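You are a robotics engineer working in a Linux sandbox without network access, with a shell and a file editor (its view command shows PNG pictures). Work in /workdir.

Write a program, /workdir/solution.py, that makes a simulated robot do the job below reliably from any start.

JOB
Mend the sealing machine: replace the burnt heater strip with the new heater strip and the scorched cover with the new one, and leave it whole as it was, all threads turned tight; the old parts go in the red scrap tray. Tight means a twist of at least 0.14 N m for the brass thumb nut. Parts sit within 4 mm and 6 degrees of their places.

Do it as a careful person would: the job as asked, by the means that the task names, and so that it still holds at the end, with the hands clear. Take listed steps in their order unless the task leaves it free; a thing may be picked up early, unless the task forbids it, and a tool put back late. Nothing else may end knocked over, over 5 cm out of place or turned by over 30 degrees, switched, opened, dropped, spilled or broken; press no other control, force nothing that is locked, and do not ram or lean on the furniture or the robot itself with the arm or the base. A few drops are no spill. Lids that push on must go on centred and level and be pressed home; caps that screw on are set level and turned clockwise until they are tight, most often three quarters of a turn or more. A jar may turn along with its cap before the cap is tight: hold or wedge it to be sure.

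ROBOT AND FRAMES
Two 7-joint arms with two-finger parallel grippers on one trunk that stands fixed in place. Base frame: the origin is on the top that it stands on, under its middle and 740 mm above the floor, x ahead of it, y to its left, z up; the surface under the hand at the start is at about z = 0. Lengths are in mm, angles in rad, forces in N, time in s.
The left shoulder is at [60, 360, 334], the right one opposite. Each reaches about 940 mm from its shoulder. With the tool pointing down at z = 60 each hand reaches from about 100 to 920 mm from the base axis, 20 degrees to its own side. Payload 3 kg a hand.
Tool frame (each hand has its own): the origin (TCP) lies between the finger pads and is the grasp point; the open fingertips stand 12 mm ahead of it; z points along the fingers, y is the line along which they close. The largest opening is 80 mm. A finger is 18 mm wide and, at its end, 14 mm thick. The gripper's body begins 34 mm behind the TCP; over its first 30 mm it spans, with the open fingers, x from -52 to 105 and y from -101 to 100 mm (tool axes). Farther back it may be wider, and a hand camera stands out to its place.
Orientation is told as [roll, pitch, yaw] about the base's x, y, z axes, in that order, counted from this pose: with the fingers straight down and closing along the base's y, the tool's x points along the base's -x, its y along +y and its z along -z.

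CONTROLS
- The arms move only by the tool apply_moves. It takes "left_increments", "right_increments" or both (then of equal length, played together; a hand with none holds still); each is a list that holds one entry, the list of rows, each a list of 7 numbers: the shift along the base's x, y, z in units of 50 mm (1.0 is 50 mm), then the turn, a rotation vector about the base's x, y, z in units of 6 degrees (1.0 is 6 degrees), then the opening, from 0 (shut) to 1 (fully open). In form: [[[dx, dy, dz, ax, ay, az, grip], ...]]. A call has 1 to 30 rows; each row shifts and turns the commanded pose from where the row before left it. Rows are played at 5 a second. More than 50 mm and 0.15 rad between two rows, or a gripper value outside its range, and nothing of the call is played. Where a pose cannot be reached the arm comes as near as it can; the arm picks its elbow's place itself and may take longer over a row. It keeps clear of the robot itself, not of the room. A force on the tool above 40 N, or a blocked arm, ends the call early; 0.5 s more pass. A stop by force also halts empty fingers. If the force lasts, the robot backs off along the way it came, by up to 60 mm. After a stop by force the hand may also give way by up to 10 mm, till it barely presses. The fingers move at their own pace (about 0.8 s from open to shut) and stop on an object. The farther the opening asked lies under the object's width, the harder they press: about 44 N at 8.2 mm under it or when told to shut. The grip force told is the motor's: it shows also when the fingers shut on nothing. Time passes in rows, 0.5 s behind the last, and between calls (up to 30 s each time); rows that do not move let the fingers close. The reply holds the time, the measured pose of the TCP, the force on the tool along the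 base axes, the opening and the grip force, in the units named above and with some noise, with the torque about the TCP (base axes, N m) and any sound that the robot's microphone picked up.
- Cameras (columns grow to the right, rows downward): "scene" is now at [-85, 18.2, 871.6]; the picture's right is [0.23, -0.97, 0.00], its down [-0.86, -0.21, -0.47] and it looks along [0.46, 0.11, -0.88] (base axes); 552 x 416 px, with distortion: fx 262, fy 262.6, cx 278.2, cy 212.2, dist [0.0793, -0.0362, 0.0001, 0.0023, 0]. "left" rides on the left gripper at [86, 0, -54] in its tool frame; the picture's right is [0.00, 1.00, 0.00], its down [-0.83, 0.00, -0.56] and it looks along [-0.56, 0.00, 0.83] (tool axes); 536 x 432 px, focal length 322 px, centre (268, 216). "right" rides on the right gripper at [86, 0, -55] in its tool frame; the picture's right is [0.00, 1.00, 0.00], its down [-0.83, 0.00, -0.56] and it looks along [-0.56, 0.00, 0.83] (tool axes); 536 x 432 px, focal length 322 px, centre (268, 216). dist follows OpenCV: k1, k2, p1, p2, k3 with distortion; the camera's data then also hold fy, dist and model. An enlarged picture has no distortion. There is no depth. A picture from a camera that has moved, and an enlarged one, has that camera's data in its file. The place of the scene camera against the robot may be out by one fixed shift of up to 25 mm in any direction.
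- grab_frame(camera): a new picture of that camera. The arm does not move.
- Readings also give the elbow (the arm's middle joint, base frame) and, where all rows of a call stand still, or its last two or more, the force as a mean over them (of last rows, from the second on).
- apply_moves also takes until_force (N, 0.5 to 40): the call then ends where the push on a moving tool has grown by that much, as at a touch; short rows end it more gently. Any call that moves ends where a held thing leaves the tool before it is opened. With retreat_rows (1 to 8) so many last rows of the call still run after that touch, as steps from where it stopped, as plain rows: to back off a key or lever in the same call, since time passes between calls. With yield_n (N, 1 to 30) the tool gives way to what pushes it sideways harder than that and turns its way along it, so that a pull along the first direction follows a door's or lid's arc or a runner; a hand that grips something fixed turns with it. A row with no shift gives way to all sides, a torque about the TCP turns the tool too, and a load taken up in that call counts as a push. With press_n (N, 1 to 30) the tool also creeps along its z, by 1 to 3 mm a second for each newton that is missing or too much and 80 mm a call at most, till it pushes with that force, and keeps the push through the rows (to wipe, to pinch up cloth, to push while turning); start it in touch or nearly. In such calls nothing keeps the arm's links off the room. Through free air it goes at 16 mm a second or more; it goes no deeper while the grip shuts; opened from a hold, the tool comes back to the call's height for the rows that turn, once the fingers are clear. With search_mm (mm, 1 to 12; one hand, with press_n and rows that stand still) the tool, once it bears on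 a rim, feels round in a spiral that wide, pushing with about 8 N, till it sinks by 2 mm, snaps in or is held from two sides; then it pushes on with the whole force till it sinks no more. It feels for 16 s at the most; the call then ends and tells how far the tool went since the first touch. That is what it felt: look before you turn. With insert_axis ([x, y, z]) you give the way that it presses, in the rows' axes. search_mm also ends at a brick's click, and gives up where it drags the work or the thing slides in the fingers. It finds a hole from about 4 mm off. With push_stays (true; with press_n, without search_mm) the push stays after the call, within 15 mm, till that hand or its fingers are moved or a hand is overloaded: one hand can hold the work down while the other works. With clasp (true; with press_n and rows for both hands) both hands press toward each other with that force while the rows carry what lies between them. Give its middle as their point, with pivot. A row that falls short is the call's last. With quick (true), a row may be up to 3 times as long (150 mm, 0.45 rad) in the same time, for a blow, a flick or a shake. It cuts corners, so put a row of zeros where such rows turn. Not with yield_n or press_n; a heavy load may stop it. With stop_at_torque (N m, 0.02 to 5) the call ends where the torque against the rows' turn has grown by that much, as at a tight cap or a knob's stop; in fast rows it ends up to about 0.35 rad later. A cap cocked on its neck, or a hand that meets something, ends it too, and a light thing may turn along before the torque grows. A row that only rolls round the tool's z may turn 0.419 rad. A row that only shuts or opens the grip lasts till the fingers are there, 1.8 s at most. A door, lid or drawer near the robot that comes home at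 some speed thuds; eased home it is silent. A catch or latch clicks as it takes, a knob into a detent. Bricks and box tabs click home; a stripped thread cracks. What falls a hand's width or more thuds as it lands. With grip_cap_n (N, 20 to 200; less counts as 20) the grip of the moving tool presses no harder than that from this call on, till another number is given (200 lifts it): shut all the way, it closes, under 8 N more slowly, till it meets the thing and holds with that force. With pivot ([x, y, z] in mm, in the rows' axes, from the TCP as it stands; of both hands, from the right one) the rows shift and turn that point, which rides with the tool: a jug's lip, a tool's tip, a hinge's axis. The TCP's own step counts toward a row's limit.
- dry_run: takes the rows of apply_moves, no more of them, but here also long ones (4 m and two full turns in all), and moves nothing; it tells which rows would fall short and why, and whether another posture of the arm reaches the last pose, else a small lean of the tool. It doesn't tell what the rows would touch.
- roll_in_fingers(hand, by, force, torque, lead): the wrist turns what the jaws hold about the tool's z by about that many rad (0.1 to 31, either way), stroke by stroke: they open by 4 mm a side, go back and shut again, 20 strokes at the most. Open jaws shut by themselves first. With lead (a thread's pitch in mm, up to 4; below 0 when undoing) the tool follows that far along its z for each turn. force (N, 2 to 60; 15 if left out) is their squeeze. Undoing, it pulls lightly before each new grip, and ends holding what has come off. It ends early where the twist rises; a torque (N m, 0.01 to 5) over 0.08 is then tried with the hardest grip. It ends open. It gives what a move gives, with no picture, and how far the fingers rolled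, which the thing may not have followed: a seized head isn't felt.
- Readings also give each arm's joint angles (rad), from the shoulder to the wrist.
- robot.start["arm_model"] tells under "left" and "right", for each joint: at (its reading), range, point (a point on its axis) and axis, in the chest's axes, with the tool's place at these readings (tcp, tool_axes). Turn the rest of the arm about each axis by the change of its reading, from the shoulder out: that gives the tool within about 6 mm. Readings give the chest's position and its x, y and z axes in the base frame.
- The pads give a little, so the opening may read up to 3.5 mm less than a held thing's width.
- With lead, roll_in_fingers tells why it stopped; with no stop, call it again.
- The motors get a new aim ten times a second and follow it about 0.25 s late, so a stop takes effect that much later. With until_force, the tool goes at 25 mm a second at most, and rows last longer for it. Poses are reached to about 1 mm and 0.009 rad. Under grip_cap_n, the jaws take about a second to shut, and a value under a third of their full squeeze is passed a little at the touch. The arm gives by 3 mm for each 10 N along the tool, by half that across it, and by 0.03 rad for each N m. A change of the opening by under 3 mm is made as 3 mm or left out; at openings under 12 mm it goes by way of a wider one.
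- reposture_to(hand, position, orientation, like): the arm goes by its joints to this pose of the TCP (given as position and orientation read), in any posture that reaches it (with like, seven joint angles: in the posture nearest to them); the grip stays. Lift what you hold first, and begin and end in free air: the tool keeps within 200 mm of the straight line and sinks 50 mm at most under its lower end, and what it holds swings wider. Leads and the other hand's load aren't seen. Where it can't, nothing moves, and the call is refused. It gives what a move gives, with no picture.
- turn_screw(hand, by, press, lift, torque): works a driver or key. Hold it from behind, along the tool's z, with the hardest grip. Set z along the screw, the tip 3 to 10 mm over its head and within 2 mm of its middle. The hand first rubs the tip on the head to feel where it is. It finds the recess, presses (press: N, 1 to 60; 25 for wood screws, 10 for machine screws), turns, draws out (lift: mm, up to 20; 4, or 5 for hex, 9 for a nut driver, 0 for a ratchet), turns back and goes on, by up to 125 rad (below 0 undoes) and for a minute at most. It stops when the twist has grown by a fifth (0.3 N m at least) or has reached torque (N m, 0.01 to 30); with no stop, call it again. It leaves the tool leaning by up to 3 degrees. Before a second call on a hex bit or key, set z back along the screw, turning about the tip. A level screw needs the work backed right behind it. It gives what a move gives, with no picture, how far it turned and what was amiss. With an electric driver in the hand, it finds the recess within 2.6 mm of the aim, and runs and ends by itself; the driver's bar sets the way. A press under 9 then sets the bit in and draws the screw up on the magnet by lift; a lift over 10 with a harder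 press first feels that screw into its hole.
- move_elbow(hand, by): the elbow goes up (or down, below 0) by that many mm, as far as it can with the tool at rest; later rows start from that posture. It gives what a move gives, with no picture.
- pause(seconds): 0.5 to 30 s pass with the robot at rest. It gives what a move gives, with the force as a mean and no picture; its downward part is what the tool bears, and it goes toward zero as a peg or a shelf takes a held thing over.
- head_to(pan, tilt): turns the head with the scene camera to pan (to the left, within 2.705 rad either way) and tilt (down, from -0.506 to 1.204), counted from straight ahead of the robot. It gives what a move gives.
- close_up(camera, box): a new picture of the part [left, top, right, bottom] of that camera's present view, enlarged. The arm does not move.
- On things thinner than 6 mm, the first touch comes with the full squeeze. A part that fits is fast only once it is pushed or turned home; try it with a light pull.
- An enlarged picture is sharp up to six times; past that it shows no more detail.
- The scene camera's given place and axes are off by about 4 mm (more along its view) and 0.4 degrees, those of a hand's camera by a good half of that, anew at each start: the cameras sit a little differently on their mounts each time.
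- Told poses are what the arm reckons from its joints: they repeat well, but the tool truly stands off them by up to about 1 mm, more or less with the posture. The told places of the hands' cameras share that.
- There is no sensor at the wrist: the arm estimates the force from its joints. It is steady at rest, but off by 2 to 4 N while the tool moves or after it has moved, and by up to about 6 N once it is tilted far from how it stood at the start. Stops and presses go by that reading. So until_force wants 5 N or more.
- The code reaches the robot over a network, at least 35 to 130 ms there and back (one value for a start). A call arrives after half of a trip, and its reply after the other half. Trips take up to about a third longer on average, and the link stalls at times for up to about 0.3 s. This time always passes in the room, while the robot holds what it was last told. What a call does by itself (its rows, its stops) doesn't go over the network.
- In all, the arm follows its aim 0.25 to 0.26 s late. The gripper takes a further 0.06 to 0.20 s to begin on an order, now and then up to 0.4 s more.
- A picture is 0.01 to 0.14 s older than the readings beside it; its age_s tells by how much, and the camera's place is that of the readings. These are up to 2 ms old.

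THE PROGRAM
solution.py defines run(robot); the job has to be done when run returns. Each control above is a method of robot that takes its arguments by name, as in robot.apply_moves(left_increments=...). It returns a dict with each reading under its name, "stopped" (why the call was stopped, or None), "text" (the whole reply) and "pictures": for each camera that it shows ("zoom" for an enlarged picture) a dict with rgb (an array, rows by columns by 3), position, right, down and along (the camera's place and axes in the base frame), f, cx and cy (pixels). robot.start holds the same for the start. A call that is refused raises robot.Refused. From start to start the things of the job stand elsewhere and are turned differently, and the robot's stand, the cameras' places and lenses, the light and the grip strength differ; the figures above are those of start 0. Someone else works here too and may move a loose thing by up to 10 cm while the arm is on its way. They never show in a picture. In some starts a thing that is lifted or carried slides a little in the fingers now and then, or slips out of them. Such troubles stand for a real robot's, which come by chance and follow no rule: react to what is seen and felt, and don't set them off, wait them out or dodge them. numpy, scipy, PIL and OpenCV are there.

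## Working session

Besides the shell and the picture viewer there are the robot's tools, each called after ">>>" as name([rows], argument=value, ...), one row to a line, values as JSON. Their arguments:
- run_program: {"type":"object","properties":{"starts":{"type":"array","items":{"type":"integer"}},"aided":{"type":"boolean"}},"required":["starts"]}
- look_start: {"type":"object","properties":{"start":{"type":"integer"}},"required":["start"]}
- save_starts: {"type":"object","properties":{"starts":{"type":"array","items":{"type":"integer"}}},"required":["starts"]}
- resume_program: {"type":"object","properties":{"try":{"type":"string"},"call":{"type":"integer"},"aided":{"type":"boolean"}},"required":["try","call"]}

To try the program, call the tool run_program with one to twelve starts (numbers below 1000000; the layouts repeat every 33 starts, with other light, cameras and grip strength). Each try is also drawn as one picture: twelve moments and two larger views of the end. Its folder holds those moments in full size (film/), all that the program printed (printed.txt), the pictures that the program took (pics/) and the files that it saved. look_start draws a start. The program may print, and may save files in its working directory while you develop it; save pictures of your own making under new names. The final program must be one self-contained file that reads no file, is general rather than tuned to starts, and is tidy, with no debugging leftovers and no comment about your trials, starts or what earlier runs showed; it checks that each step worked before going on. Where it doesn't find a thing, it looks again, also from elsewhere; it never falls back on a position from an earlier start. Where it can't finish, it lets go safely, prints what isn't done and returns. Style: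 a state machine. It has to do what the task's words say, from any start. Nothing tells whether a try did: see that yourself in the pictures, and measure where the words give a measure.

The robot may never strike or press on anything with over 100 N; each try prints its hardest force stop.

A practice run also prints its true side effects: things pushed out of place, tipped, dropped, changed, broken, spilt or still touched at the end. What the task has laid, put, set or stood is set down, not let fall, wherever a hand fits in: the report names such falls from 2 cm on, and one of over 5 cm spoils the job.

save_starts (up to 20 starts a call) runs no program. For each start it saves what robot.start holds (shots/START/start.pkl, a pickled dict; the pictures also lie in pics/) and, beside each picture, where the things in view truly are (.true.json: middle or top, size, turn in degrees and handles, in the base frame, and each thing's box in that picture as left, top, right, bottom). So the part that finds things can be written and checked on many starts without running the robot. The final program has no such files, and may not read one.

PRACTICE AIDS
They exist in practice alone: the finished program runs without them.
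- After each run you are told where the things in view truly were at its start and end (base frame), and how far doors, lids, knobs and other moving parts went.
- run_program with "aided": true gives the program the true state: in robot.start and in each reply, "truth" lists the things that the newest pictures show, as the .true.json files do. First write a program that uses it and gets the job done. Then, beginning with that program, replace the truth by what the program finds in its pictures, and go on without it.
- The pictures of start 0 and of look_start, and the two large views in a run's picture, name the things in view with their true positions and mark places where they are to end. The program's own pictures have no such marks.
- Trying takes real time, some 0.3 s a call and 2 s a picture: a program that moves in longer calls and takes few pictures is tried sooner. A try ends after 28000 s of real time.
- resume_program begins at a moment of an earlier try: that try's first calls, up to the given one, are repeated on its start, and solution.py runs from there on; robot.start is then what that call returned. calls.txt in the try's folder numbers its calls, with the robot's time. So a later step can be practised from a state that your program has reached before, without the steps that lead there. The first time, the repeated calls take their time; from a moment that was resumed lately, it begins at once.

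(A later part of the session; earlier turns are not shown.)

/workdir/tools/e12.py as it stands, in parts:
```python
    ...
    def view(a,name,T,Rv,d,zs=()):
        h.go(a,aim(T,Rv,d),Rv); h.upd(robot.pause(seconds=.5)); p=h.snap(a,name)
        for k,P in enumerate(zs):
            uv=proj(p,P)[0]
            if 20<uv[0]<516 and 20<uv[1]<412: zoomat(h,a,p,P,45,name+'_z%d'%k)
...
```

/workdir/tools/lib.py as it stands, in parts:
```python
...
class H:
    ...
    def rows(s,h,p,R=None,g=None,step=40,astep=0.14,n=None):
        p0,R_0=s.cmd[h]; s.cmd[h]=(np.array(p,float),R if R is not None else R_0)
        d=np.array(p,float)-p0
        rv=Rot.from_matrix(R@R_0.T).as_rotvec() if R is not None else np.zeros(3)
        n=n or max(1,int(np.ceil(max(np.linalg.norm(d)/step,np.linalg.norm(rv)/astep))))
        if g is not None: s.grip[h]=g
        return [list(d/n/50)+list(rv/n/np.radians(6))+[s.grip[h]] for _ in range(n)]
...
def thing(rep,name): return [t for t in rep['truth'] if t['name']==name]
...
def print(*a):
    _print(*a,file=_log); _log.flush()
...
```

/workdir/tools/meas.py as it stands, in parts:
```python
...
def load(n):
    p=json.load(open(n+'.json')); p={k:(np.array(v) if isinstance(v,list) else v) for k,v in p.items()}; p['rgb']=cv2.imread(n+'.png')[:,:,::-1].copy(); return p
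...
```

```bash
mkdir -p /workdir/src && cd /workdir && cat > src/a_geometry.py <<'E'
"""Mend the bar sealer: exchange its heater strip and its cover, and put the old ones in the scrap tray.

Lengths are in mm. A pose is a 4 x 4 matrix. Every part has its origin in the middle of its underside and its x along
its length. The sealer's origin is on the table under the middle of the jaw, and its hinge lies toward its -y.
"""
import itertools
import re
from collections import Counter, namedtuple

import cv2
import numpy as np
from scipy.ndimage import gaussian_filter1d, maximum_filter, maximum_filter1d
from scipy.spatial import ConvexHull
from scipy.spatial.transform import Rotation

# ------------------------------------------------------------------------------------------------------------ poses

FINGERS_DOWN = np.diag([-1.0, 1.0, -1.0])
inv = np.linalg.inv


def rigid(turn=np.eye(3), place=(0, 0, 0)):
    pose = np.eye(4)
    pose[:3, :3], pose[:3, 3] = turn, place
    return pose


def flat(x=0.0, y=0.0, z=0.0, yaw=0.0):
    """A level pose, turned by yaw degrees."""
    return rigid(Rotation.from_euler("z", yaw, degrees=True).as_matrix(), (x, y, z))


def nudge(step):
    """The pose for a shift (three lengths) and a turn (a rotation vector in degrees)."""
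    return rigid(Rotation.from_rotvec(step[3:], degrees=True).as_matrix(), step[:3])


def tool_at(x=0.0, y=0.0, z=0.0, yaw=0.0, lean=0.0):
    """A tool pose with the fingers down; a lean tips them toward the camera's side, so it looks more steeply down."""
    return rigid(Rotation.from_euler("ZY", [yaw, lean], degrees=True).as_matrix() @ FINGERS_DOWN, (x, y, z))


def moved(pose, points):
    return np.asarray(points, float) @ pose[:3, :3].T + pose[:3, 3]


def raised(pose, by):
    return flat(z=by) @ pose


def heading(pose):
    return np.degrees(np.arctan2(pose[1, 0], pose[0, 0]))


def wrap(angle, period=360):
    return (angle + period / 2) % period - period / 2


def turn_between(start, end):
    return Rotation.from_matrix(end[:3, :3] @ start[:3, :3].T).as_rotvec()


def distance(one, other):
    """How far apart two poses are, seen from above."""
    return np.linalg.norm(one[:2, 3] - other[:2, 3])


def unit(vectors):
    return vectors / np.maximum(np.linalg.norm(vectors, axis=-1, keepdims=True), 1e-9)


# ----------------------------------------------------------------------------------------------------------- shapes

Edge = namedtuple("Edge", "start end face other_face radius")


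class Solid:
    """A convex piece of a thing. It hides what lies behind it, and its edges are looked for in the pictures."""

    def __init__(self, corners, edges=(), opaque=True):
        self.corners, self.edges = np.array(corners, float), list(edges)
        self.planes = np.unique(ConvexHull(self.corners).equations.round(6), axis=0) if opaque else None


def prism(outline, low, high, radius=0.0, edges="all"):
    """An upright prism on an anticlockwise outline. With no height it is a mark on a surface."""
    outline, up = np.array(outline, float), np.array([0.0, 0.0, 1.0])
    foot, top = (np.c_[outline, np.full(len(outline), z)] for z in (low, high))
    sides = unit(np.cross(np.roll(top, -1, 0) - top, up))
    found = []
    for i in range(len(outline) if edges else 0):
        j = (i + 1) % len(outline)
        found.append(Edge(top[i], top[j], up, sides[i], radius))
        if edges == "all" and high > low:
            found += [Edge(foot[i], foot[j], -up, sides[i], radius), Edge(foot[j], top[j], sides[i], sides[j], radius)]
    return Solid(np.r_[foot, top], found, high > low)


def box(x, y, z, **style):
    (x0, x1), (y0, y1) = sorted(x), sorted(y)
    return prism([(x0, y0), (x1, y0), (x1, y1), (x0, y1)], *z, **style)


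def drum(x, y, across, z, **style):
    angles = np.linspace(0, 2 * np.pi, 16, endpoint=False)
    return prism(np.c_[np.cos(angles), np.sin(angles)] * across / 1.987 + (x, y), *z, **style)


def block(x, y, z):
    return Solid(list(itertools.product(x, y, z)))


def both(half):
    return -half, half
E
cat > src/c_vision.py <<'E'
# ----------------------------------------------------------------------------------------------------------- vision

Fit = namedtuple("Fit", "pose support seen spread")
Marks = namedtuple("Marks", "points tangents")
LYING = (2.0, 2.0, 0, 0, 0, 1.5)


class View:
    """A picture with the pose of its camera and the solids that stand in its way."""

    def __init__(self, picture, camera, screens=()):
        self.rgb = np.asarray(picture["rgb"], np.float32)
        self.f, self.middle = float(picture["f"]), np.array([picture["cx"], picture["cy"]], float) - 0.5
        self.camera, self.screens = camera, list(screens)
        self.size = np.array(self.rgb.shape[1::-1])
        self.tone = cv2.GaussianBlur(np.sqrt(self.rgb / np.percentile(self.rgb, 90) + 0.02), (0, 0), 0.6)

    def pixels(self, points):
        local = moved(inv(self.camera), points)
        return self.middle + self.f * local[..., :2] / np.maximum(local[..., 2:], 1e-3)

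    def inside(self, pixels, margin):
        return ((pixels > margin) & (pixels < self.size - 1 - margin)).all(-1)

    def open_to(self, points, things, margin):
        """Which points are hidden by none of the things, each a pair of solids and a pose, grown by the margin."""
        free = np.ones(len(points), bool)
        for solids, pose in things:
            eye, local = moved(inv(pose), self.camera[:3, 3]), moved(inv(pose), points)
            for planes in (solid.planes for solid in solids if solid.planes is not None):
                gap = planes[:, :3] @ eye + planes[:, 3] - margin
                rate = (eye - local) @ planes[:, :3].T
                reach = gap / np.where(np.abs(rate) < 1e-9, 1e-9, rate)
                enter, leave = np.where(rate > 0, reach, 0).max(1), np.where(rate > 0, 1, np.minimum(reach, 1)).min(1)
                free &= enter >= leave
        return free


def sample(image, pixels):
    pixels = np.asarray(pixels, np.float32)
    return cv2.remap(image, pixels[..., 0], pixels[..., 1], cv2.INTER_LINEAR, borderMode=cv2.BORDER_REPLICATE)


def visible_marks(view, solids, pose, others=(), spacing=7.0):
    """Points on the edges that the view should show, in the thing's own frame; spacing is in pixels."""
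    eye = moved(inv(pose), view.camera[:3, 3])
    points, tangents = [np.zeros((0, 3))], [np.zeros((0, 3))]
    for start, end, face, other_face, radius in (edge for solid in solids for edge in solid.edges):
        middle, length, tangent = (start + end) / 2, np.linalg.norm(end - start), unit(end - start)
        facing = int(face @ (eye - middle) > 0) + int(other_face @ (eye - middle) > 0)
        if facing == 0 or (facing == 2 and (radius > 0.9 or face @ other_face > 0.7)):
            continue
        count = int(np.clip(round(length * view.f / np.linalg.norm(eye - middle) / spacing), 1, 80))
        along = middle + np.outer((np.arange(count) + 0.5) / count - 0.5, tangent) * max(length - 2 * radius, 0)
        outward = face + other_face
        grazing = unit(np.cross(along - eye, tangent)) if facing == 1 else np.tile(unit(outward), (count, 1))
        points.append(along + radius * (grazing * np.sign(grazing @ outward)[:, None] - outward))
        tangents.append(np.tile(tangent, (count, 1)))
    points, tangents = np.concatenate(points), np.concatenate(tangents)
    world = moved(pose, points)
    keep = view.inside(view.pixels(world), 3) & (np.abs((unit(points - eye) * tangents).sum(1)) < 0.95)
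    keep &= view.open_to(world + 0.8 * unit(view.camera[:3, 3] - world), [(solids, pose), *others], -0.15)
    keep &= view.open_to(world, view.screens, 1.2)
    return Marks(points[keep], tangents[keep])


def edge_profiles(view, pose, marks, reach):
    """For each mark: the edge strength across it, pixel by pixel, and how far each of six motions shifts it."""
    here = view.pixels(moved(pose, marks.points))
    along = unit(view.pixels(moved(pose, marks.points + 0.1 * marks.tangents)) - here)
    across = along[:, ::-1] * (1, -1)
    shifts = np.stack([((view.pixels(moved(pose @ nudge(0.01 * step), marks.points)) - here) * across).sum(1) / 0.01
                       for step in np.eye(6)], 1)
    line = here[:, None] + np.arange(-reach - 1, reach + 2)[:, None] * across[:, None]
    tone = sum(sample(view.tone, line + side * along[:, None]) for side in (-2, -1, 0, 1, 2)) / 5
    return np.linalg.norm(tone[:, 2:] - tone[:, :-2], axis=2), shifts


def nearest_edges(strength, reach):
    """The offset and the strength of the best edge near the middle of each profile."""
    before, at, after = strength[:, :-2], strength[:, 1:-1], strength[:, 2:]
    offsets = np.arange(1 - reach, reach) + 0.5 * (after - before) / np.maximum(2 * at - before - after, 1e-6)
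    peak = np.where((at >= before) & (at > after), at, 0)
    best = np.argmax(np.sqrt(peak) * np.exp(-0.5 * (np.clip(offsets, -9, 9) / 1.6) ** 2), 1)[:, None]
    return np.take_along_axis(offsets, best, 1)[:, 0], np.take_along_axis(peak, best, 1)[:, 0]


def sweep(views, marks, pose, spans):
    """The motion, within the spans, that lays the marks on the most edge."""
    reach = 45
    strength, shifts = map(np.concatenate, zip(*(edge_profiles(v, pose, m, reach) for v, m in zip(views, marks))))
    steps = np.ceil(spans * np.percentile(np.abs(shifts), 90, axis=0) / 1.5)
    while np.prod(2 * steps + 1) * len(shifts) > 6e6:
        steps[np.argmax(steps)] -= 1
    grid = np.array(list(itertools.product(*(np.linspace(-s, s, 2 * int(n) + 1) * (n > 0)
                                             for s, n in zip(spans, steps)))))
    blur = np.median(np.linalg.norm(shifts * spans / np.maximum(steps, 1), axis=1)) / 3
    edge = strength / (strength + 0.06)
    edge = gaussian_filter1d(edge - gaussian_filter1d(edge, 4, axis=1), max(blur, 0.3), axis=1)
    columns = np.clip(np.rint(grid @ shifts.T).astype(int) + reach, 0, 2 * reach)
    weight = 1 / np.sqrt(((np.abs(unit(shifts[:, :3]) @ unit(shifts[:, :3]).T)) > 0.9).sum(1).clip(8))
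    score = edge[np.arange(len(shifts)), columns] @ weight / weight.sum()
    return grid[np.argmax(score - 0.002 * ((grid / np.maximum(spans, 1e-9)) ** 2).sum(1))]


def fit(views, solids, pose, spans=LYING, others=(), loose=None):
    """Lay a thing's edges on those in the views.

    spans tells how far it may be off in each of the six motions of its own frame; loose may free further motions for
    the last, fine steps. The result holds the share of the marks that found an edge, their number, and how well each
    motion is known.
    """
    spans = np.array(spans, float)
    doubt = np.maximum(spans, 1e-4) if loose is None else np.maximum(spans, loose).clip(1e-4)
    total, first = np.zeros(6), pose
    for round_ in range(5):
        if round_ < 2:
            marks = [visible_marks(view, solids, pose, others) for view in views]
            views, marks = [v for v, m in zip(views, marks) if len(m.points)], [m for m in marks if len(m.points)]
            if sum(len(m.points) for m in marks) < 6:
                return Fit(first, 0.0, 0, np.full(6, np.inf))
        if round_ == 0:
            step = sweep(views, marks, pose, spans)
        else:
            strength, shifts = map(np.concatenate, zip(*(edge_profiles(v, pose, m, 4) for v, m in zip(views, marks))))
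            offset, peak = nearest_edges(strength, 4)
            step = np.zeros(6)
            for scale in (1.2, 0.8, 0.6):
                weight = peak ** 2 / (peak ** 2 + 0.04 ** 2) / (1 + ((offset - shifts @ step) / scale) ** 2) ** 2
                normal = shifts.T @ (shifts * weight[:, None]) + np.diag(1 / doubt ** 2)
                step = np.linalg.solve(normal, shifts.T @ (weight * offset) - total / doubt ** 2)
        pose, total = pose @ nudge(step), total + step
    found = (np.abs(offset - shifts @ step) < 1.2) & (peak > 0.02)
    return Fit(pose, found.mean(), len(found), np.sqrt(np.diag(inv(normal))))
E
cat > tools/dv.py <<'E'
import json,glob,os,sys
import numpy as np
np.set_printoptions(suppress=True,precision=2,linewidth=220)
def source(parts='abcdefg'): return '\n\n'.join(open(f).read() for f in sorted(glob.glob('/workdir/src/*.py')) if os.path.basename(f)[0] in parts)
exec(compile(source(os.environ.get('PARTS','abc')),'src','exec'))
def loadpic(n):
    p=json.load(open(n+'.json')); p['rgb']=cv2.imread(n+'.png')[:,:,::-1].copy()
    p['told']=rigid(Rotation.from_matrix(np.array([p['right'],p['down'],p['along']]).T).as_matrix(),p['position'])
    if 'tcp' in p: p['tool']=rigid(Rotation.from_euler('xyz',p['rpy']).as_matrix()@FINGERS_DOWN,p['tcp'])
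    if os.path.exists(n+'.true'): p['truth']=json.load(open(n+'.true'))
    return p
def draw(view,items,scale=1,others=()):
    im=cv2.resize(view.rgb[:,:,::-1].astype(np.uint8),None,fx=scale,fy=scale,interpolation=cv2.INTER_CUBIC)
    for k,(solids,pose) in enumerate(items):
        m=visible_marks(view,solids,pose,[it for j,it in enumerate(items) if j!=k]+list(others),spacing=7/scale)
        for u,v in (view.pixels(moved(pose,m.points))+.5)*scale-.5: cv2.circle(im,(int(round(u*16)),int(round(v*16))),12,[(0,255,0),(255,0,255),(0,255,255),(0,0,255),(255,255,0)][k%5],-1,cv2.LINE_AA,4)
    return im
def sheet(ims,nc,out='/workdir/pics/m.png'):
    H=max(i.shape[0] for i in ims);W=max(i.shape[1] for i in ims); M=np.zeros((-(-len(ims)//nc)*H,nc*W,3),np.uint8)
    for k,i in enumerate(ims): M[k//nc*H:k//nc*H+i.shape[0],k%nc*W:k%nc*W+i.shape[1]]=i
    cv2.imwrite(out,M)
E
cat > tools/bundle.py <<'E'
from dv import *
from scipy.optimize import least_squares
import pickle
NUT=[drum(0,0,21.7,(0,14),edges='top')]
out={}
for s in(0,3,14,24):
  for h in'LR':
    obs=[]
    for f in sorted(glob.glob(f'/workdir/runs/015_start{s}/{h}c*.png')):
        p=loadpic(f[:-4]); v=View(p,p['told'])
        if '_z' not in f: N=sorted([t['centre'] for t in p['truth'] if t['name']=='brass thumb nut'],key=lambda c:c[1]) if sum(t['name']=='brass thumb nut' for t in p['truth'])==2 else N
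        for k,c in enumerate(N):
            uv=v.pixels([[c[0],c[1],81]])
            if not v.inside(uv,30)[0]: continue
            r=fit([v],NUT,flat(c[0],c[1],67),(8,8,0,0,0,0),loose=(0,0,10,0,0,0))
            if r.support>.85 and r.seen>=14: obs.append((k,p,(v.pixels(moved(r.pose,[[0,0,14]]))[0]-v.middle)/v.f))
    M0=inv(obs[0][1]['tool'])@obs[0][1]['told']
    def res(x):
        M=M0@nudge(x[:6]); P=[np.r_[x[6:8],81],np.r_[x[8:10],81]]; r=[]
        for k,p,uv in obs:
            l=moved(inv(p['told']@nudge(x[:6])),P[k]); r+=list((l[:2]/l[2]-uv)*l[2])
        return np.r_[r,x[3:6]/.3*.3,(np.linalg.norm(P[0]-P[1])-256)*3]
    o=least_squares(res,np.r_[np.zeros(6),N[0][:2],N[1][:2]],loss='soft_l1',f_scale=.4)
    sd=np.sqrt(np.diag(np.linalg.inv(o.jac.T@o.jac)))*.3
    print(s,h,len(obs),o.x[:6],sd[:6],o.x[6:],N,'rms',np.sqrt(np.mean(o.fun**2)).round(2))
    out[s,h]=(nudge(o.x[:6]),o.x[6:])
pickle.dump(out,open('/workdir/tools/cal.pkl','wb'))
E
cd tools; time python bundle.py
```

```text
0 L 12 [-0.13  1.36  1.57 -0.39 -0.16  0.14] [0.6  0.48 0.23 0.1  0.11 0.14] [268.33  14.34 252.67 269.86] [[268.0, 14.0, 74.0], [253.0, 270.0, 74.0]] rms 0.13
0 R 16 [ 0.32 -0.49 -4.96 -0.03 -0.04  0.34] [0.58 0.43 0.43 0.1  0.14 0.25] [267.23  14.7  252.76 270.29] [[268.0, 14.0, 74.0], [253.0, 270.0, 74.0]] rms 0.17
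3 L 12 [-0.09  2.77 -3.96 -0.29 -0.03 -0.  ] [0.61 0.48 0.23 0.1  0.11 0.14] [218.27  22.09 203.97 277.69] [[219.0, 21.0, 74.0], [204.0, 277.0, 74.0]] rms 0.11
3 R 15 [ 0.48 -1.    1.68 -0.05 -0.14  0.16] [0.54 0.44 0.4  0.11 0.13 0.23] [218.67  22.18 205.05 277.81] [[219.0, 21.0, 74.0], [204.0, 277.0, 74.0]] rms 0.11
14 L 16 [-1.38 -0.5   0.04 -0.25 -0.11 -0.09] [0.47 0.36 0.21 0.07 0.09 0.11] [246.42  12.21 250.17 268.18] [[247.0, 12.0, 74.0], [251.0, 268.0, 74.0]] rms 0.11
14 R 17 [-2.4   1.01 -1.5   0.04 -0.05  0.17] [0.54 0.64 0.43 0.16 0.13 0.23] [247.08  12.79 250.33 268.77] [[247.0, 12.0, 74.0], [251.0, 268.0, 74.0]] rms 0.11
24 L 16 [-0.99 -3.24  3.97  0.12  0.1  -0.06] [0.5  0.37 0.22 0.07 0.09 0.12] [201.32 -37.21 200.94 218.79] [[200.0, -37.0, 74.0], [201.0, 219.0, 74.0]] rms 0.18
24 R 18 [ 2.79  0.34  2.91 -0.   -0.14  0.12] [0.46 0.38 0.35 0.09 0.11 0.2 ] [200.79 -37.96 200.5  218.04] [[200.0, -37.0, 74.0], [201.0, 219.0, 74.0]] rms 0.1
real	0m3.258s
user	0m5.361s
sys	0m0.180s
```

```bash
cd /workdir/tools; cat > fing.py <<'E'
from dv import *
from scipy.optimize import least_squares
import pickle
cal=pickle.load(open('cal.pkl','rb'))
def tv(s,h,n):
    p=loadpic(f'/workdir/runs/015_start{s}/{h}_{n}'); v=View(p,inv(p['tool'])@p['told']@cal[s,h][0]); v.w=p['width']; return v
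A,B,C=[tv(0,'R',n) for n in('fing80_60','fing80_276','fing20_150')]
pts=dict(P1=[(138,216),(393,213),(128,143),(406,143)],P2=[(77,331),(459,329),(110,242),(425,241)],P3=[(167,331),(366,329),(191,242),(346,242)],P4=[(208,421),(330,420),(196,319),(341,318)],P5=[(133,423),(404,421),(134,318),(401,318)],P6=[(91,334),(446,331),(122,245),(415,243)],Q1=[(100,214),(439,214),(96,143),(440,143)],Q2=[(27,335),(505,332),(69,244),(466,243)])
X={}
for k,o in pts.items():
    f=lambda x:np.concatenate([v.pixels([[x[0],sg*(v.w/2+x[1]),x[2]]])[0]-np.array(q) for v,sg,q in zip((A,B,C,C),(-1,1,-1,1),o)])
    r=least_squares(f,[9,5,0]); X[k]=r.x; print(k,r.x,r.fun)
D=tv(0,'R','fing80_0'); print(D.camera)
im=cv2.resize(D.rgb[250:,:,::-1].astype(np.uint8),None,fx=2,fy=2,interpolation=cv2.INTER_CUBIC)
p=loadpic('/workdir/runs/015_start0/nh0'); im2=cv2.resize(p['rgb'][250:,:,::-1],None,fx=2,fy=2,interpolation=cv2.INTER_CUBIC); print(p['width'])
sheet([im,im2],1)
E
python fing.py
```

```text
P1 [ 7.94  9.96 10.95] [-2.33  1.21 -2.59 -1.51 -3.38  1.18 -3.12 -0.74]
P2 [ 9.61  9.44 -5.51] [-4.92  2.49 -5.34 -2.16 -4.1   0.47 -3.66 -0.72]
P3 [10.38 -0.36 -6.05] [-3.47  2.1  -3.85 -1.28 -5.12  0.12 -4.72 -0.96]
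P4 [-7.94  0.12 -5.43] [-4.61  2.25 -5.   -1.62 -4.   -0.3  -3.57 -0.32]
P5 [-7.05  8.17 -5.98] [-4.22  1.39 -4.55 -2.52 -3.01  1.66 -2.67 -0.21]
P6 [ 9.22  8.15 -5.56] [-5.36  2.09 -5.83 -1.37 -5.11 -0.33 -4.6  -0.37]
Q1 [ 8.85 14.38 10.22] [-6.29  3.22 -6.79 -3.07 -4.57  1.18 -4.06 -1.2 ]
Q2 [ 9.28 14.43 -5.64] [-2.97  1.83 -3.29 -2.47 -4.03  1.31 -3.7  -0.45]
[[ -0.01  -0.83  -0.56  89.62]
 [  1.    -0.01   0.     0.68]
 [ -0.    -0.56   0.83 -58.26]
 [  0.     0.     0.     1.  ]]
19.8
```

View /workdir/pics/m.png

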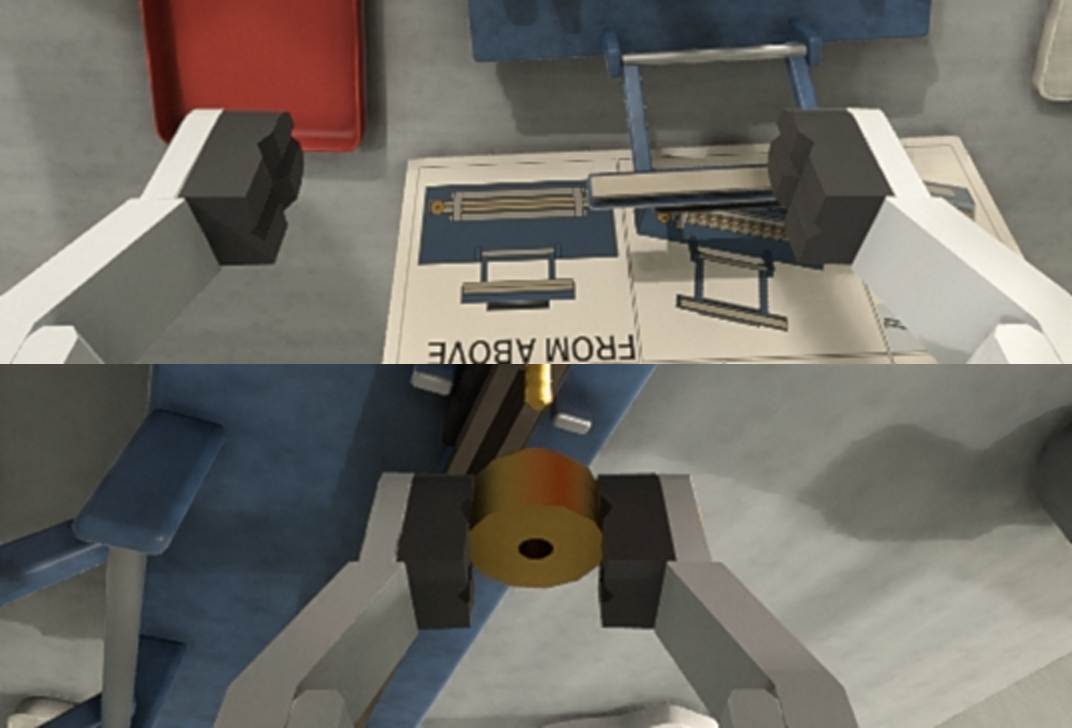

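```bash
cd /workdir/tools; cat > fing2.py <<'E'
from dv import *
from scipy.optimize import least_squares
import pickle
NUT=[drum(0,0,21.7,(0,14),edges='top')]
cal=pickle.load(open('cal.pkl','rb'))
E0=np.array([[(8.6,9.9,9.5),(9.5,9.5,-5)],[(8,8.15,-5.6),(-6,8.15,-5.9)],[(-7.6,1,-5.7),(-7.6,7.3,-5.7)],[(8.2,2.5,10.8),(8.2,13,10.8)],[(8.9,14.4,8.5),(9.2,14.4,-4.5)],[(9.8,1,-5.7),(9.8,8,-5.7)]],float)
def side(E,w,sg): return (E+[0,w/2,0])*[1,sg,1]
def fm(E,w): return [Solid([[0,0,0]],[Edge(a,b,np.array([1.,0,-1]),np.array([1.,0,-1])*0,0.) for sg in(-1,1) for a,b in side(E,w,sg)],False)]
cases=[]
for s in(0,3,14,24):
  for h in'LR':
    obs=[]
    for f in sorted(glob.glob(f'/workdir/runs/015_start{s}/{h}c*.png')):
        p=loadpic(f[:-4]); v=View(p,p['told']); xy=cal[s,h][1].reshape(2,2)
        for k,c in enumerate(xy):
            if not v.inside(v.pixels([[c[0],c[1],81]]),30)[0]: continue
            r=fit([v],NUT,flat(c[0],c[1],67),(8,8,0,0,0,0),loose=(0,0,10,0,0,0))
            if r.support>.85 and r.seen>=14: obs.append((k,p['told'],(v.pixels(moved(r.pose,[[0,0,14]]))[0]-v.middle)/v.f))
    P=[loadpic(f'/workdir/runs/015_start{s}/{h}_{n}') for n in('fing80_60','fing80_276','fing20_150','fing80_0')]
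    M=inv(P[0]['tool'])@P[0]['told']; c=cal[s,h][0]
    cases.append(dict(key=(s,h),obs=obs,P=P,M=M,x=np.r_[c[:3,3],Rotation.from_matrix(c[:3,:3]).as_rotvec(degrees=True),cal[s,h][1],0]))
E=E0.copy(); T=np.linspace(.05,.95,6)
for it in range(3):
    for c in cases:
        c['m']=[]
        for i,p in enumerate(c['P']):
            w=80 if i!=2 else p['width']+c['x'][10]; v=View(p,c['M']@nudge(c['x'][:6]))
            pose=fit([v],fm(E,w),np.eye(4),(1.5,1.5,1.5,0,0,0),loose=(0,0,0,.5,.1,.5)).pose
            for sg in(-1,1):
                for e,(a,b) in enumerate(side(E,w,sg)):
                    pts=a+np.outer(T,b-a); uv=v.pixels(moved(pose,pts))
                    if not v.inside(uv,6).all(): continue
                    st,_=edge_profiles(v,pose,Marks(pts,np.tile(unit(b-a),(len(T),1))),4); off,pk=nearest_edges(st,4)
                    n=unit(uv[-1]-uv[0])[::-1]*(1,-1)
                    for t,q,o,k in zip(T,uv,off,pk):
                        if k>.025: c['m'].append((i,sg,e,t,*((q+o*n-v.middle)/v.f),*n))
        c['m']=np.array(c['m'])
    def res(x):
        E=x[:E0.size].reshape(E0.shape); r=[(E-E0).ravel()*.1]
        for j,c in enumerate(cases):
            y=x[E0.size+11*j:][:11]; D=nudge(y[:6]); P=[np.r_[y[6:8],81],np.r_[y[8:10],81]]
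            for k,told,uv in c['obs']:
                l=moved(inv(told@D),P[k]); r.append((l[:2]/l[2]-uv)*l[2]*.5)
            r+=[y[3:6]*.4,[(np.linalg.norm(P[0]-P[1])-256)*2,y[10]*.3]]
            m=c['m']; e=m[:,2].astype(int); pts=E[e,0]+m[:,3:4]*(E[e,1]-E[e,0]); pts[:,1]=(pts[:,1]+np.where(m[:,0]==2,c['P'][2]['width']+y[10],80)/2)*m[:,1]
            l=moved(inv(c['M']@D),pts); r.append(((l[:,:2]/l[:,2:]-m[:,4:6])*m[:,6:8]).sum(1)*l[:,2]*.5)
        return np.concatenate(r)
    o=least_squares(res,np.concatenate([E.ravel()]+[c['x'] for c in cases]),loss='soft_l1',f_scale=.1,max_nfev=12)
    E=o.x[:E0.size].reshape(E0.shape)
    for j,c in enumerate(cases): c['x']=o.x[E0.size+11*j:][:11]
    print('rms',np.sqrt(np.mean(o.fun**2)))
print(E.round(2).tolist())
for c in cases:
    p=c['P'][3]; v=View(p,c['M']); r=fit([v],fm(E,80),np.eye(4),(8,8,8,0,0,0),loose=(0,0,0,.3,.05,.3)); got=inv(r.pose)@c['M']; true=c['M']@nudge(c['x'][:6])
    err=lambda P:moved(got@inv(true),P)-P
    print(c['key'],c['x'][[0,1,2,3,4,5,10]],'sup',round(r.support,2),r.seen,'err at tcp',err(np.zeros(3)),'at 40',err(np.array([0,0,40.])),'at 150',err(np.array([0,0,150.])))
pickle.dump({c['key']:(nudge(c['x'][:6]),c['x'][6:10]) for c in cases},open('cal2.pkl','wb'))
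E
time python fing2.py
```

```text
rms 0.06158212897788868
rms 0.057587980418416965
rms 0.05752704766547916
[[[8.69, 9.48, 9.48], [9.09, 9.4, -4.93]], [[7.98, 8.06, -6.09], [-5.95, 8.05, -6.07]], [[-7.43, 0.99, -6.27], [-7.36, 7.28, -6.47]], [[8.0, 2.48, 9.98], [8.25, 12.92, 10.15]], [[9.02, 14.26, 8.38], [9.0, 14.33, -4.57]], [[9.39, 1.0, -6.0], [9.72, 7.99, -6.24]]]
(0, 'L') [-0.34  2.02  1.67 -0.25 -0.13  0.24 -0.16] sup 1.0 54 err at tcp [ 0.14 -0.08 -0.08] at 40 [ 0.31 -0.03 -0.08] at 150 [ 0.78  0.12 -0.08]
(0, 'R') [-0.83  0.69 -4.88  0.25  0.2  -0.05  0.21] sup 0.98 52 err at tcp [-0.    0.02 -0.04] at 40 [-0.18 -0.06 -0.04] at 150 [-0.67 -0.29 -0.04]
(3, 'L') [-1.02  2.82 -3.68 -0.26  0.13  0.01  0.09] sup 1.0 52 err at tcp [ 0.06  0.03 -0.05] at 40 [ 0.24 -0.03 -0.05] at 150 [ 0.73 -0.22 -0.05]
(3, 'R') [-1.51 -1.04  2.04 -0.06  0.31  0.03 -0.08] sup 0.96 54 err at tcp [ 0.03  0.03 -0.02] at 40 [ 0.08 -0.08 -0.02] at 150 [ 0.19 -0.4  -0.02]
(14, 'L') [-1.56 -0.38 -0.11 -0.23 -0.09 -0.1  -0.11] sup 1.0 54 err at tcp [ 0.08 -0.03 -0.03] at 40 [ 0.24 -0.02 -0.03] at 150 [ 0.67 -0.02 -0.03]
(14, 'R') [-3.05  0.96 -1.48  0.02  0.09  0.27  0.22] sup 0.96 54 err at tcp [ 0.11 -0.06 -0.08] at 40 [ 0.1  -0.05 -0.08] at 150 [ 0.06 -0.04 -0.08]
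(24, 'L') [-0.5  -4.21  3.94 -0.03  0.04 -0.07  0.06] sup 1.0 55 err at tcp [ 0.1   0.01 -0.01] at 40 [ 0.12 -0.02 -0.01] at 150 [ 0.19 -0.1  -0.01]
(24, 'R') [ 3.73 -0.51  2.66 -0.21 -0.35  0.31  0.11] sup 0.98 55 err at tcp [ 0.15 -0.08 -0.06] at 40 [ 0.29  0.1  -0.07] at 150 [ 0.7   0.57 -0.07]
real	0m8.867s
user	0m14.903s
sys	0m0.254s
```

```bash
cd /workdir
cat >> tools/dv.py <<'E'
import pickle
def cview(n,s=0,h='R'):
    p=loadpic('/workdir/runs/'+n); v=View(p,p['told']@pickle.load(open('/workdir/tools/cal2.pkl','rb'))[s,h][0]); v.p=p; return v
def bp(v,u,w,z):
    d=v.camera[:3,:3]@np.r_[(np.array([u,w])-v.middle)/v.f,1]; return v.camera[:3,3]+d*(z-v.camera[2,3])/d[2]
def tri(*obs):
    A=np.zeros((3,3));b=np.zeros(3)
    for v,u,w in obs:
        d=unit(v.camera[:3,:3]@np.r_[(np.array([u,w])-v.middle)/v.f,1]);M=np.eye(3)-np.outer(d,d);A+=M;b+=M@v.camera[:3,3]
    return np.linalg.solve(A,b)
E
cd tools; cat > geo1.py <<'E'
from dv import *
B=[box(both(150),(-85,35),(0,52),radius=3),box(both(88),both(7),(52,62))]
for s in(-1,1):
    B+=[box((s*88,s*142),both(10),(52,62),radius=1),drum(s*128,0,5,(62,80))]+[box((s*103,s*107),(t*14,t*22),(52,62),radius=1) for t in(-1,1)]+[box((s*53,s*61),(-85,-61),(52,88),radius=3)]
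S=flat(260.3,142.2,0,93.3)
V=[cview('015_start0/'+n) for n in('top_z','front_z','side_z','front','side','nt1')]
r=fit(V[:5],B,S,(2,2,0,0,0,1)); print(r.pose[:3,3],heading(r.pose),r[1:])
sheet([draw(v,[(B,r.pose)]) for v in V],3)
E
python geo1.py
```

```text
[261.07 141.55   0.  ] 93.33971097994926 (np.float64(0.5305422100205902), 1457, array([0.03, 0.05, 0.  , 0.  , 0.  , 0.03]))
```

View /workdir/pics/m.png

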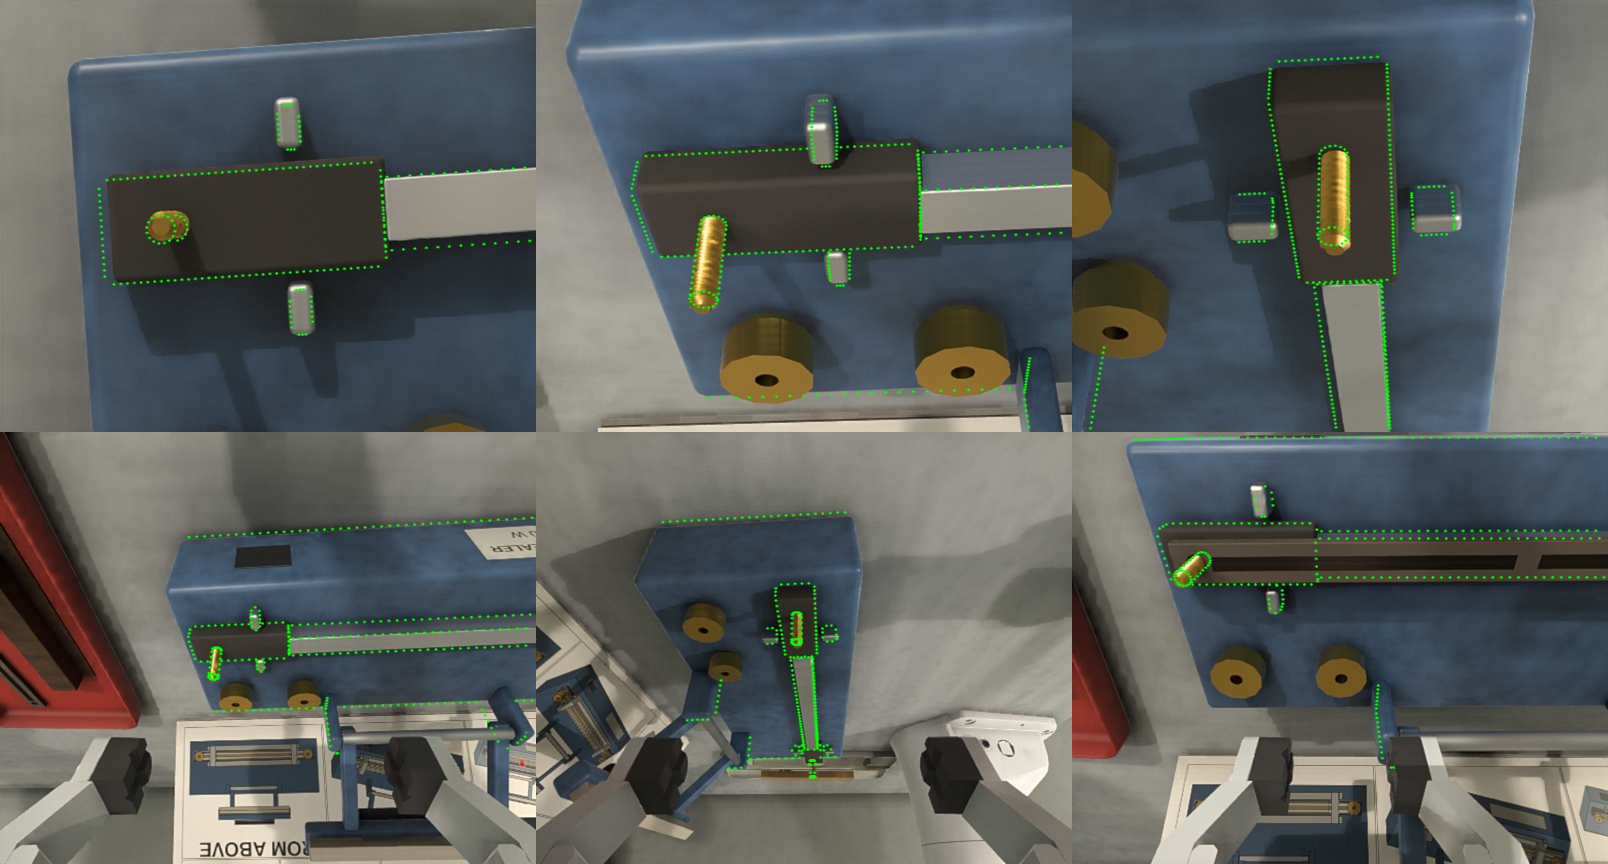

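```bash
cd /workdir; python - <<'E'
s=open('src/c_vision.py').read()
old=s[s.index("    points, tangents = [np.zeros((0, 3))], [np.zeros((0, 3))]"):s.index("def edge_profiles")]
new='''    rows = [np.zeros((0, 9))]
    for start, end, face, other_face, radius in (edge for solid in solids for edge in solid.edges):
        facing = int(face @ (eye - start) > 0) + int(other_face @ (eye - start) > 0)
        if facing == 0 or (facing == 2 and (radius > 0.9 or face @ other_face > 0.7)):
            continue
        middle, length, tangent = (start + end) / 2, np.linalg.norm(end - start), unit(end - start)
        count = int(np.clip(round(length * view.f / np.linalg.norm(eye - middle) / spacing), 1, 80))
        sharp = middle + np.outer((np.arange(count) + 0.5) / count - 0.5, tangent) * max(length - 2 * radius, 0)
        outward = face + other_face
        grazing = unit(np.cross(middle - eye, tangent) if facing == 1 else outward)
        rounded = sharp + radius * (grazing * np.sign(grazing @ outward) - outward)
        rows.append(np.c_[sharp, rounded, np.tile(tangent, (count, 1))])
    sharp, points, tangents = np.split(np.concatenate(rows), 3, 1)
    world = moved(pose, sharp + 0.8 * unit(eye - sharp))
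    keep = view.inside(view.pixels(world), 3) & (np.abs((unit(points - eye) * tangents).sum(1)) < 0.95)
    keep &= view.open_to(world, [(solids, pose), *others], -0.15) & view.open_to(world, view.screens, 1.2)
    return Marks(points[keep], tangents[keep])


'''
open('src/c_vision.py','w').write(s.replace(old,new))
E
cd tools; cat >> dv.py <<'E'
def escore(V,solids,pose,others=(),sig=1.2):
    t=n=0
    for v,q in zip(V,pose if isinstance(pose,list) else [pose]*len(V)):
        m=visible_marks(v,solids,q,others,spacing=9)
        if not len(m.points): continue
        here=v.pixels(moved(q,m.points)); al=unit(v.pixels(moved(q,m.points+.1*m.tangents))-here); ac=al[:,::-1]*(1,-1)
        g=np.linalg.norm(sum(sample(v.tone,(here+ac+k*al)[:,None])-sample(v.tone,(here-ac+k*al)[:,None]) for k in(-2,0,2))[:,0]/3,axis=1)
        t+=np.sqrt(g).sum(); n+=len(g)
    return t/max(n,1)
def tune(V,make,P,pose,span=2,others=(),rounds=2,fixed=()):
    for r in range(rounds):
        for k in P:
            if k in fixed: continue
            for sp in([span,span/5] if r==0 else [span/4]):
                c=P[k]+np.linspace(-sp,sp,11); c=c[c>=0] if k[0]=='r' else c
                P[k]=round(float(c[np.argmax([escore(V,make({**P,k:x}),pose,others) for x in c])]),2)
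    print(P); return P
E
cat > geo2.py <<'E'
from dv import *
V=[cview('015_start0/'+n) for n in('top_z','front_z','side_z','front','side','top','o2')]
studs=[drum(s*128,0,5,(62,80)) for s in(-1,1)]
body=lambda p:[box(both(p['L']),(-25-p['W'],-25+p['W']),(p['z0'],p['z1']),radius=p['r'])]
blk=lambda p:[box((s*p['a'],s*p['b']),both(p['w']),(52,p['z']),radius=p['r']) for s in(-1,1)]
bar=lambda p:[box(both(88),both(p['w']),(52,p['z']),radius=p['r'])]
clip=lambda p:[box((s*p['a'],s*p['b']),(t*p['c'],t*p['d']),(52,p['z']),radius=p['r']) for s in(-1,1) for t in(-1,1)]
hinge=lambda p:[box((s*p['a'],s*p['b']),(-p['c'],-p['d']),(52,p['z']),radius=p['r']) for s in(-1,1)]
P=[dict(L=150,W=60,z0=0,z1=52,r=3),dict(a=88,b=140,w=10,z=62,r=1),dict(w=6,z=62,r=.5),dict(a=103,b=107,c=13,d=23,z=62,r=1.2),dict(a=53,b=61,c=61,d=85,z=88,r=3)]
M=[body,blk,bar,clip,hinge]; S=flat(260.3,142.2,0,93.3)
for it in range(2):
    B=studs+sum([m(p) for m,p in zip(M,P)],[])
    Q=[fit([v],B,S,(2,2,0,0,0,.5)) for v in V]; print([(q.pose[:2,3].round(1).tolist(),round(heading(q.pose),2),round(q.support,2)) for q in Q]); Q=[q.pose for q in Q]
    for m,p in zip(M,P): tune(V,m,p,Q,rounds=1,span=2 if it==0 else .8,fixed=('L','W'))
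B=studs+sum([m(p) for m,p in zip(M,P)],[])
sheet([draw(v,[(B,q)]) for v,q in zip(V[:3],Q)],3)
print('stud tip',moved(inv(Q[0]),tri((V[0],161,227),(V[1],704-536,303),(V[2],1335-1072,246))))
E
time python geo2.py
```

```text
[([260.3, 142.3], np.float64(93.18), np.float64(0.6)), ([259.2, 141.5], np.float64(94.19), np.float64(0.52)), ([260.1, 140.9], np.float64(93.59), np.float64(0.55)), ([259.8, 142.2], np.float64(93.81), np.float64(0.64)), ([259.9, 142.4], np.float64(93.73), np.float64(0.77)), ([260.1, 142.3], np.float64(93.42), np.float64(0.8)), ([259.6, 142.3], np.float64(93.55), np.float64(0.8))]
{'L': 150, 'W': 60, 'z0': 2.4, 'z1': 51.2, 'r': 3.08}
{'a': 88.08, 'b': 141.04, 'w': 10.4, 'z': 61.76, 'r': 0.92}
{'w': 6.16, 'z': 62.16, 'r': 0.98}
{'a': 103.4, 'b': 107.88, 'c': 13.88, 'd': 22.76, 'z': 62.24, 'r': 1.92}
{'a': 55.24, 'b': 62.28, 'c': 62.6, 'd': 83.16, 'z': 88.56, 'r': 3.0}
[([259.6, 142.2], np.float64(93.71), np.float64(0.78)), ([259.9, 141.5], np.float64(93.79), np.float64(0.65)), ([260.2, 141.9], np.float64(93.59), np.float64(0.73)), ([260.2, 141.9], np.float64(93.68), np.float64(0.86)), ([260.0, 143.4], np.float64(93.64), np.float64(0.87)), ([259.9, 142.3], np.float64(93.47), np.float64(0.81)), ([259.6, 142.4], np.float64(93.55), np.float64(0.81))]
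{'L': 150, 'W': 60, 'z0': 2.37, 'z1': 51.17, 'r': 3.11}
{'a': 88.05, 'b': 141.07, 'w': 10.53, 'z': 61.66, 'r': 0.92}
{'w': 6.13, 'z': 62.35, 'r': 0.92}
{'a': 103.56, 'b': 108.07, 'c': 13.66, 'd': 22.98, 'z': 62.05, 'r': 1.86}
{'a': 56.2, 'b': 63.24, 'c': 62.63, 'd': 83.0, 'z': 88.18, 'r': 2.55}
stud tip [-128.32   -0.21   81.48]
real	0m10.567s
user	0m11.011s
sys	0m0.108s
```

View /workdir/pics/m.png

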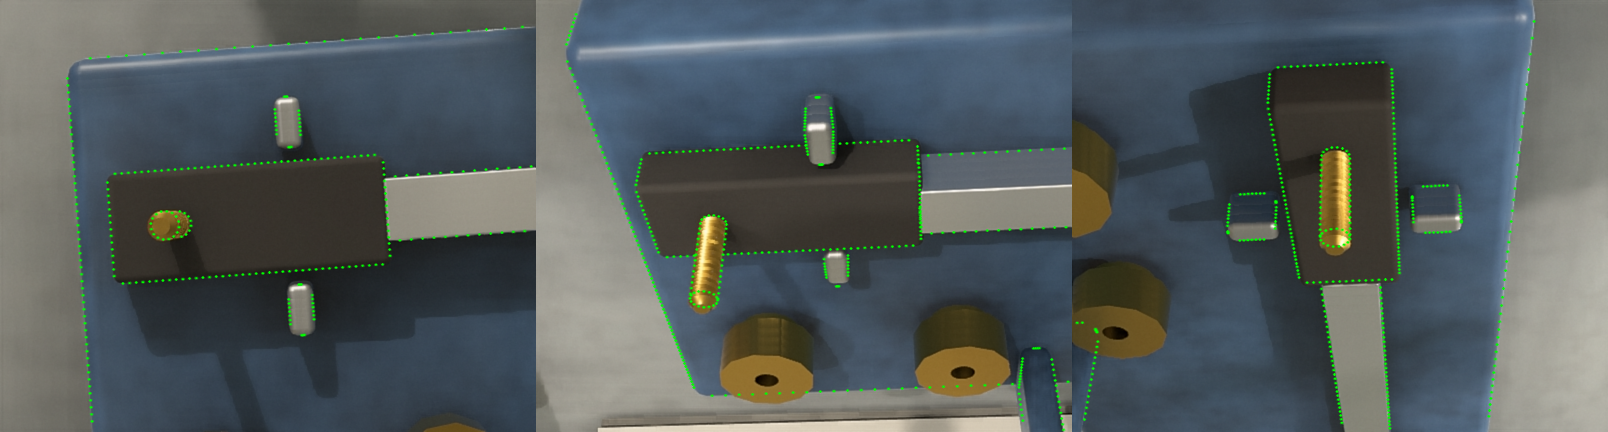

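```bash
cd /workdir/tools; cat > geo3.py <<'E'
from dv import *
V=[cview('015_start0/'+n) for n in('top_z','front_z','side_z','front','side','top','o2')]
VA=[cview('015_start0/Rc%d'%k) for k in range(8)]+[cview('015_start0/Lc%d'%k,0,'L') for k in range(8)]
studs=[drum(s*128,0,5,(62,80)) for s in(-1,1)]
body=lambda p:[box(both(p['L']),(-25-p['W'],-25+p['W']),(p['z0'],p['z1']),radius=p['r'])]
blk=lambda p:[box((s*p['a'],s*p['b']),both(p['w']),(52,p['z']),radius=p['r']) for s in(-1,1)]
bar=lambda p:[box(both(88),both(p['w']),(52,p['z']),radius=p['r'])]
clip=lambda p:[box((s*p['a'],s*p['b']),(t*p['c'],t*p['d']),(52,p['z']),radius=p['r']) for s in(-1,1) for t in(-1,1)]
hinge=lambda p:[box((s*p['a'],s*p['b']),(-p['c'],-p['d']),(52,p['z']),radius=p['r']) for s in(-1,1)]
P=[dict(L=150,W=60,z0=0,z1=52,r=4),dict(a=88,b=141,w=10.5,z=62,r=1),dict(w=6,z=62,r=.5),dict(a=103.4,b=108,c=13.6,d=23,z=62,r=1.5),dict(a=56,b=63,c=62.6,d=83,z=88,r=2.5)]
M=[body,blk,bar,clip,hinge]; S=flat(260.2,142.2,0,93.5)
NUT=[drum(s*128,0,21.7,(67,81),edges='top') for s in(-1,1)]
for it in range(2):
    Q=[fit([v],NUT+body(P[0]),S,(2,2,0,0,0,.5),loose=(0,0,1,0,0,0)) for v in VA]; Q=[q.pose for q in Q]
    tune(VA,body,P[0],Q,rounds=1,span=1.5,fixed=('z1',)); tune(VA,hinge,P[4],Q,rounds=1,span=1.5,fixed=('z',))
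print(np.array([[*q[:3,3],heading(q)] for q in Q]).T)
for it in range(2):
    B=studs+sum([m(p) for m,p in zip(M,P)],[])
    Q=[fit([v],B,S,(2,2,0,0,0,.5),loose=(0,0,1,0,0,0)).pose for v in V]
    for m,p in list(zip(M,P))[1:4]: tune(V,m,p,Q,rounds=1,span=.8,fixed=('z',) if m!=clip else ())
print(np.array([[*q[:3,3],heading(q)] for q in Q]).T)
B=studs+sum([m(p) for m,p in zip(M,P)],[])
# frame
VF=[cview('020_start0/'+n) for n in('g3','g3z','g4','g4z','g2')]+[cview('015_start0/f0')]+VA[:5]
rail=lambda p:[box(both(p['L']),(s*p['a'],s*p['b']),(0,p['z']),radius=p['r']) for s in(-1,1)]
bridge=lambda p:[box((s*p['a'],s*p['b']),both(p['w']),(p['z0'],p['z1']),radius=p['r']) for s in(-1,1)]
PF=[dict(L=102,a=13,b=23,z=8,r=.5),dict(a=91,b=102,w=23,z0=19,z1=24,r=.5)]
legs=[box((s*91,s*102),(t*13,t*23),(8,19),edges=None) for s in(-1,1) for t in(-1,1)]
Q=[fit([v],NUT+B[2:3]+B[6:],S,(2,2,0,0,0,.5),loose=(0,0,1,0,0,0)).pose for v in VF]; Q[5]=Q[6]; QF=[q@flat(z=54) for q in Q]
for it in range(2):
    F=rail(PF[0])+bridge(PF[1])+legs
    tune(VF,lambda p:rail(p)+bridge(PF[1])+legs,PF[0],QF,rounds=1,span=2-it,fixed=('L',)); tune(VF,lambda p:rail(PF[0])+bridge(p)+legs,PF[1],QF,rounds=1,span=2-it)
    QF=[fit([v],F,q,(1,1,0,0,0,.3),loose=(0,0,.5,0,0,0)).pose for v,q in zip(VF,QF)]
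F=rail(PF[0])+bridge(PF[1])+legs
sheet([draw(VF[i],[(F,QF[i])]) for i in(1,3,5)],3)
E
time python geo3.py
```

```text
{'L': 150.06, 'W': 59.88, 'z0': 1.74, 'z1': 52, 'r': 4.12}
{'a': 56.3, 'b': 64.14, 'c': 63.2, 'd': 81.98, 'z': 88, 'r': 2.08}
{'L': 150.06, 'W': 59.82, 'z0': 1.86, 'z1': 52, 'r': 4.24}
{'a': 56.42, 'b': 64.14, 'c': 63.62, 'd': 82.4, 'z': 88, 'r': 1.9}
[[259.79 259.61 259.66 259.65 259.74 260.15 260.3  259.9  260.53 259.76 259.71 260.51 260.54 259.95 259.6  260.76]
 [143.   142.48 142.33 142.23 143.1  142.78 142.9  143.27 142.22 141.92 141.65 142.26 142.29 142.11 142.14 142.06]
 [ -0.43  -0.24  -0.62  -0.83  -0.44  -0.04   0.19   0.86  -0.19  -0.44   0.31  -0.07  -0.08  -0.05  -0.27   0.09]
 [ 93.63  93.72  93.67  93.65  93.45  93.69  93.61  93.66  93.38  93.18  93.72  93.39  93.4   93.55  93.75  93.43]]
{'a': 88.0, 'b': 141.0, 'w': 10.56, 'z': 62, 'r': 0.9}
{'w': 6.16, 'z': 62, 'r': 0.02}
{'a': 103.46, 'b': 108.0, 'c': 13.57, 'd': 23.0, 'z': 61.87, 'r': 1.34}
{'a': 88.0, 'b': 141.0, 'w': 10.56, 'z': 62, 'r': 0.93}
{'w': 6.1, 'z': 62, 'r': 0.02}
{'a': 103.46, 'b': 108.0, 'c': 13.6, 'd': 23.0, 'z': 61.9, 'r': 1.34}
[[259.66 259.49 259.78 259.94 259.95 259.87 259.63]
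 [142.05 141.56 142.41 141.94 143.62 142.24 142.34]
 [ -0.91   0.04  -0.55   0.02  -0.79  -0.43  -0.37]
 [ 93.69  93.8   93.74  93.61  93.73  93.52  93.54]]
{'L': 102, 'a': 12.28, 'b': 23.08, 'z': 7.76, 'r': 0.26}
{'a': 89.96, 'b': 101.92, 'w': 23.0, 'z0': 16.6, 'z1': 23.92, 'r': 0.34}
{'L': 102, 'a': 12.36, 'b': 23.08, 'z': 7.6, 'r': 0.94}
{'a': 90.8, 'b': 102.76, 'w': 23.0, 'z0': 16.32, 'z1': 23.8, 'r': 0.34}
real	0m26.211s
user	0m27.117s
sys	0m0.195s
```

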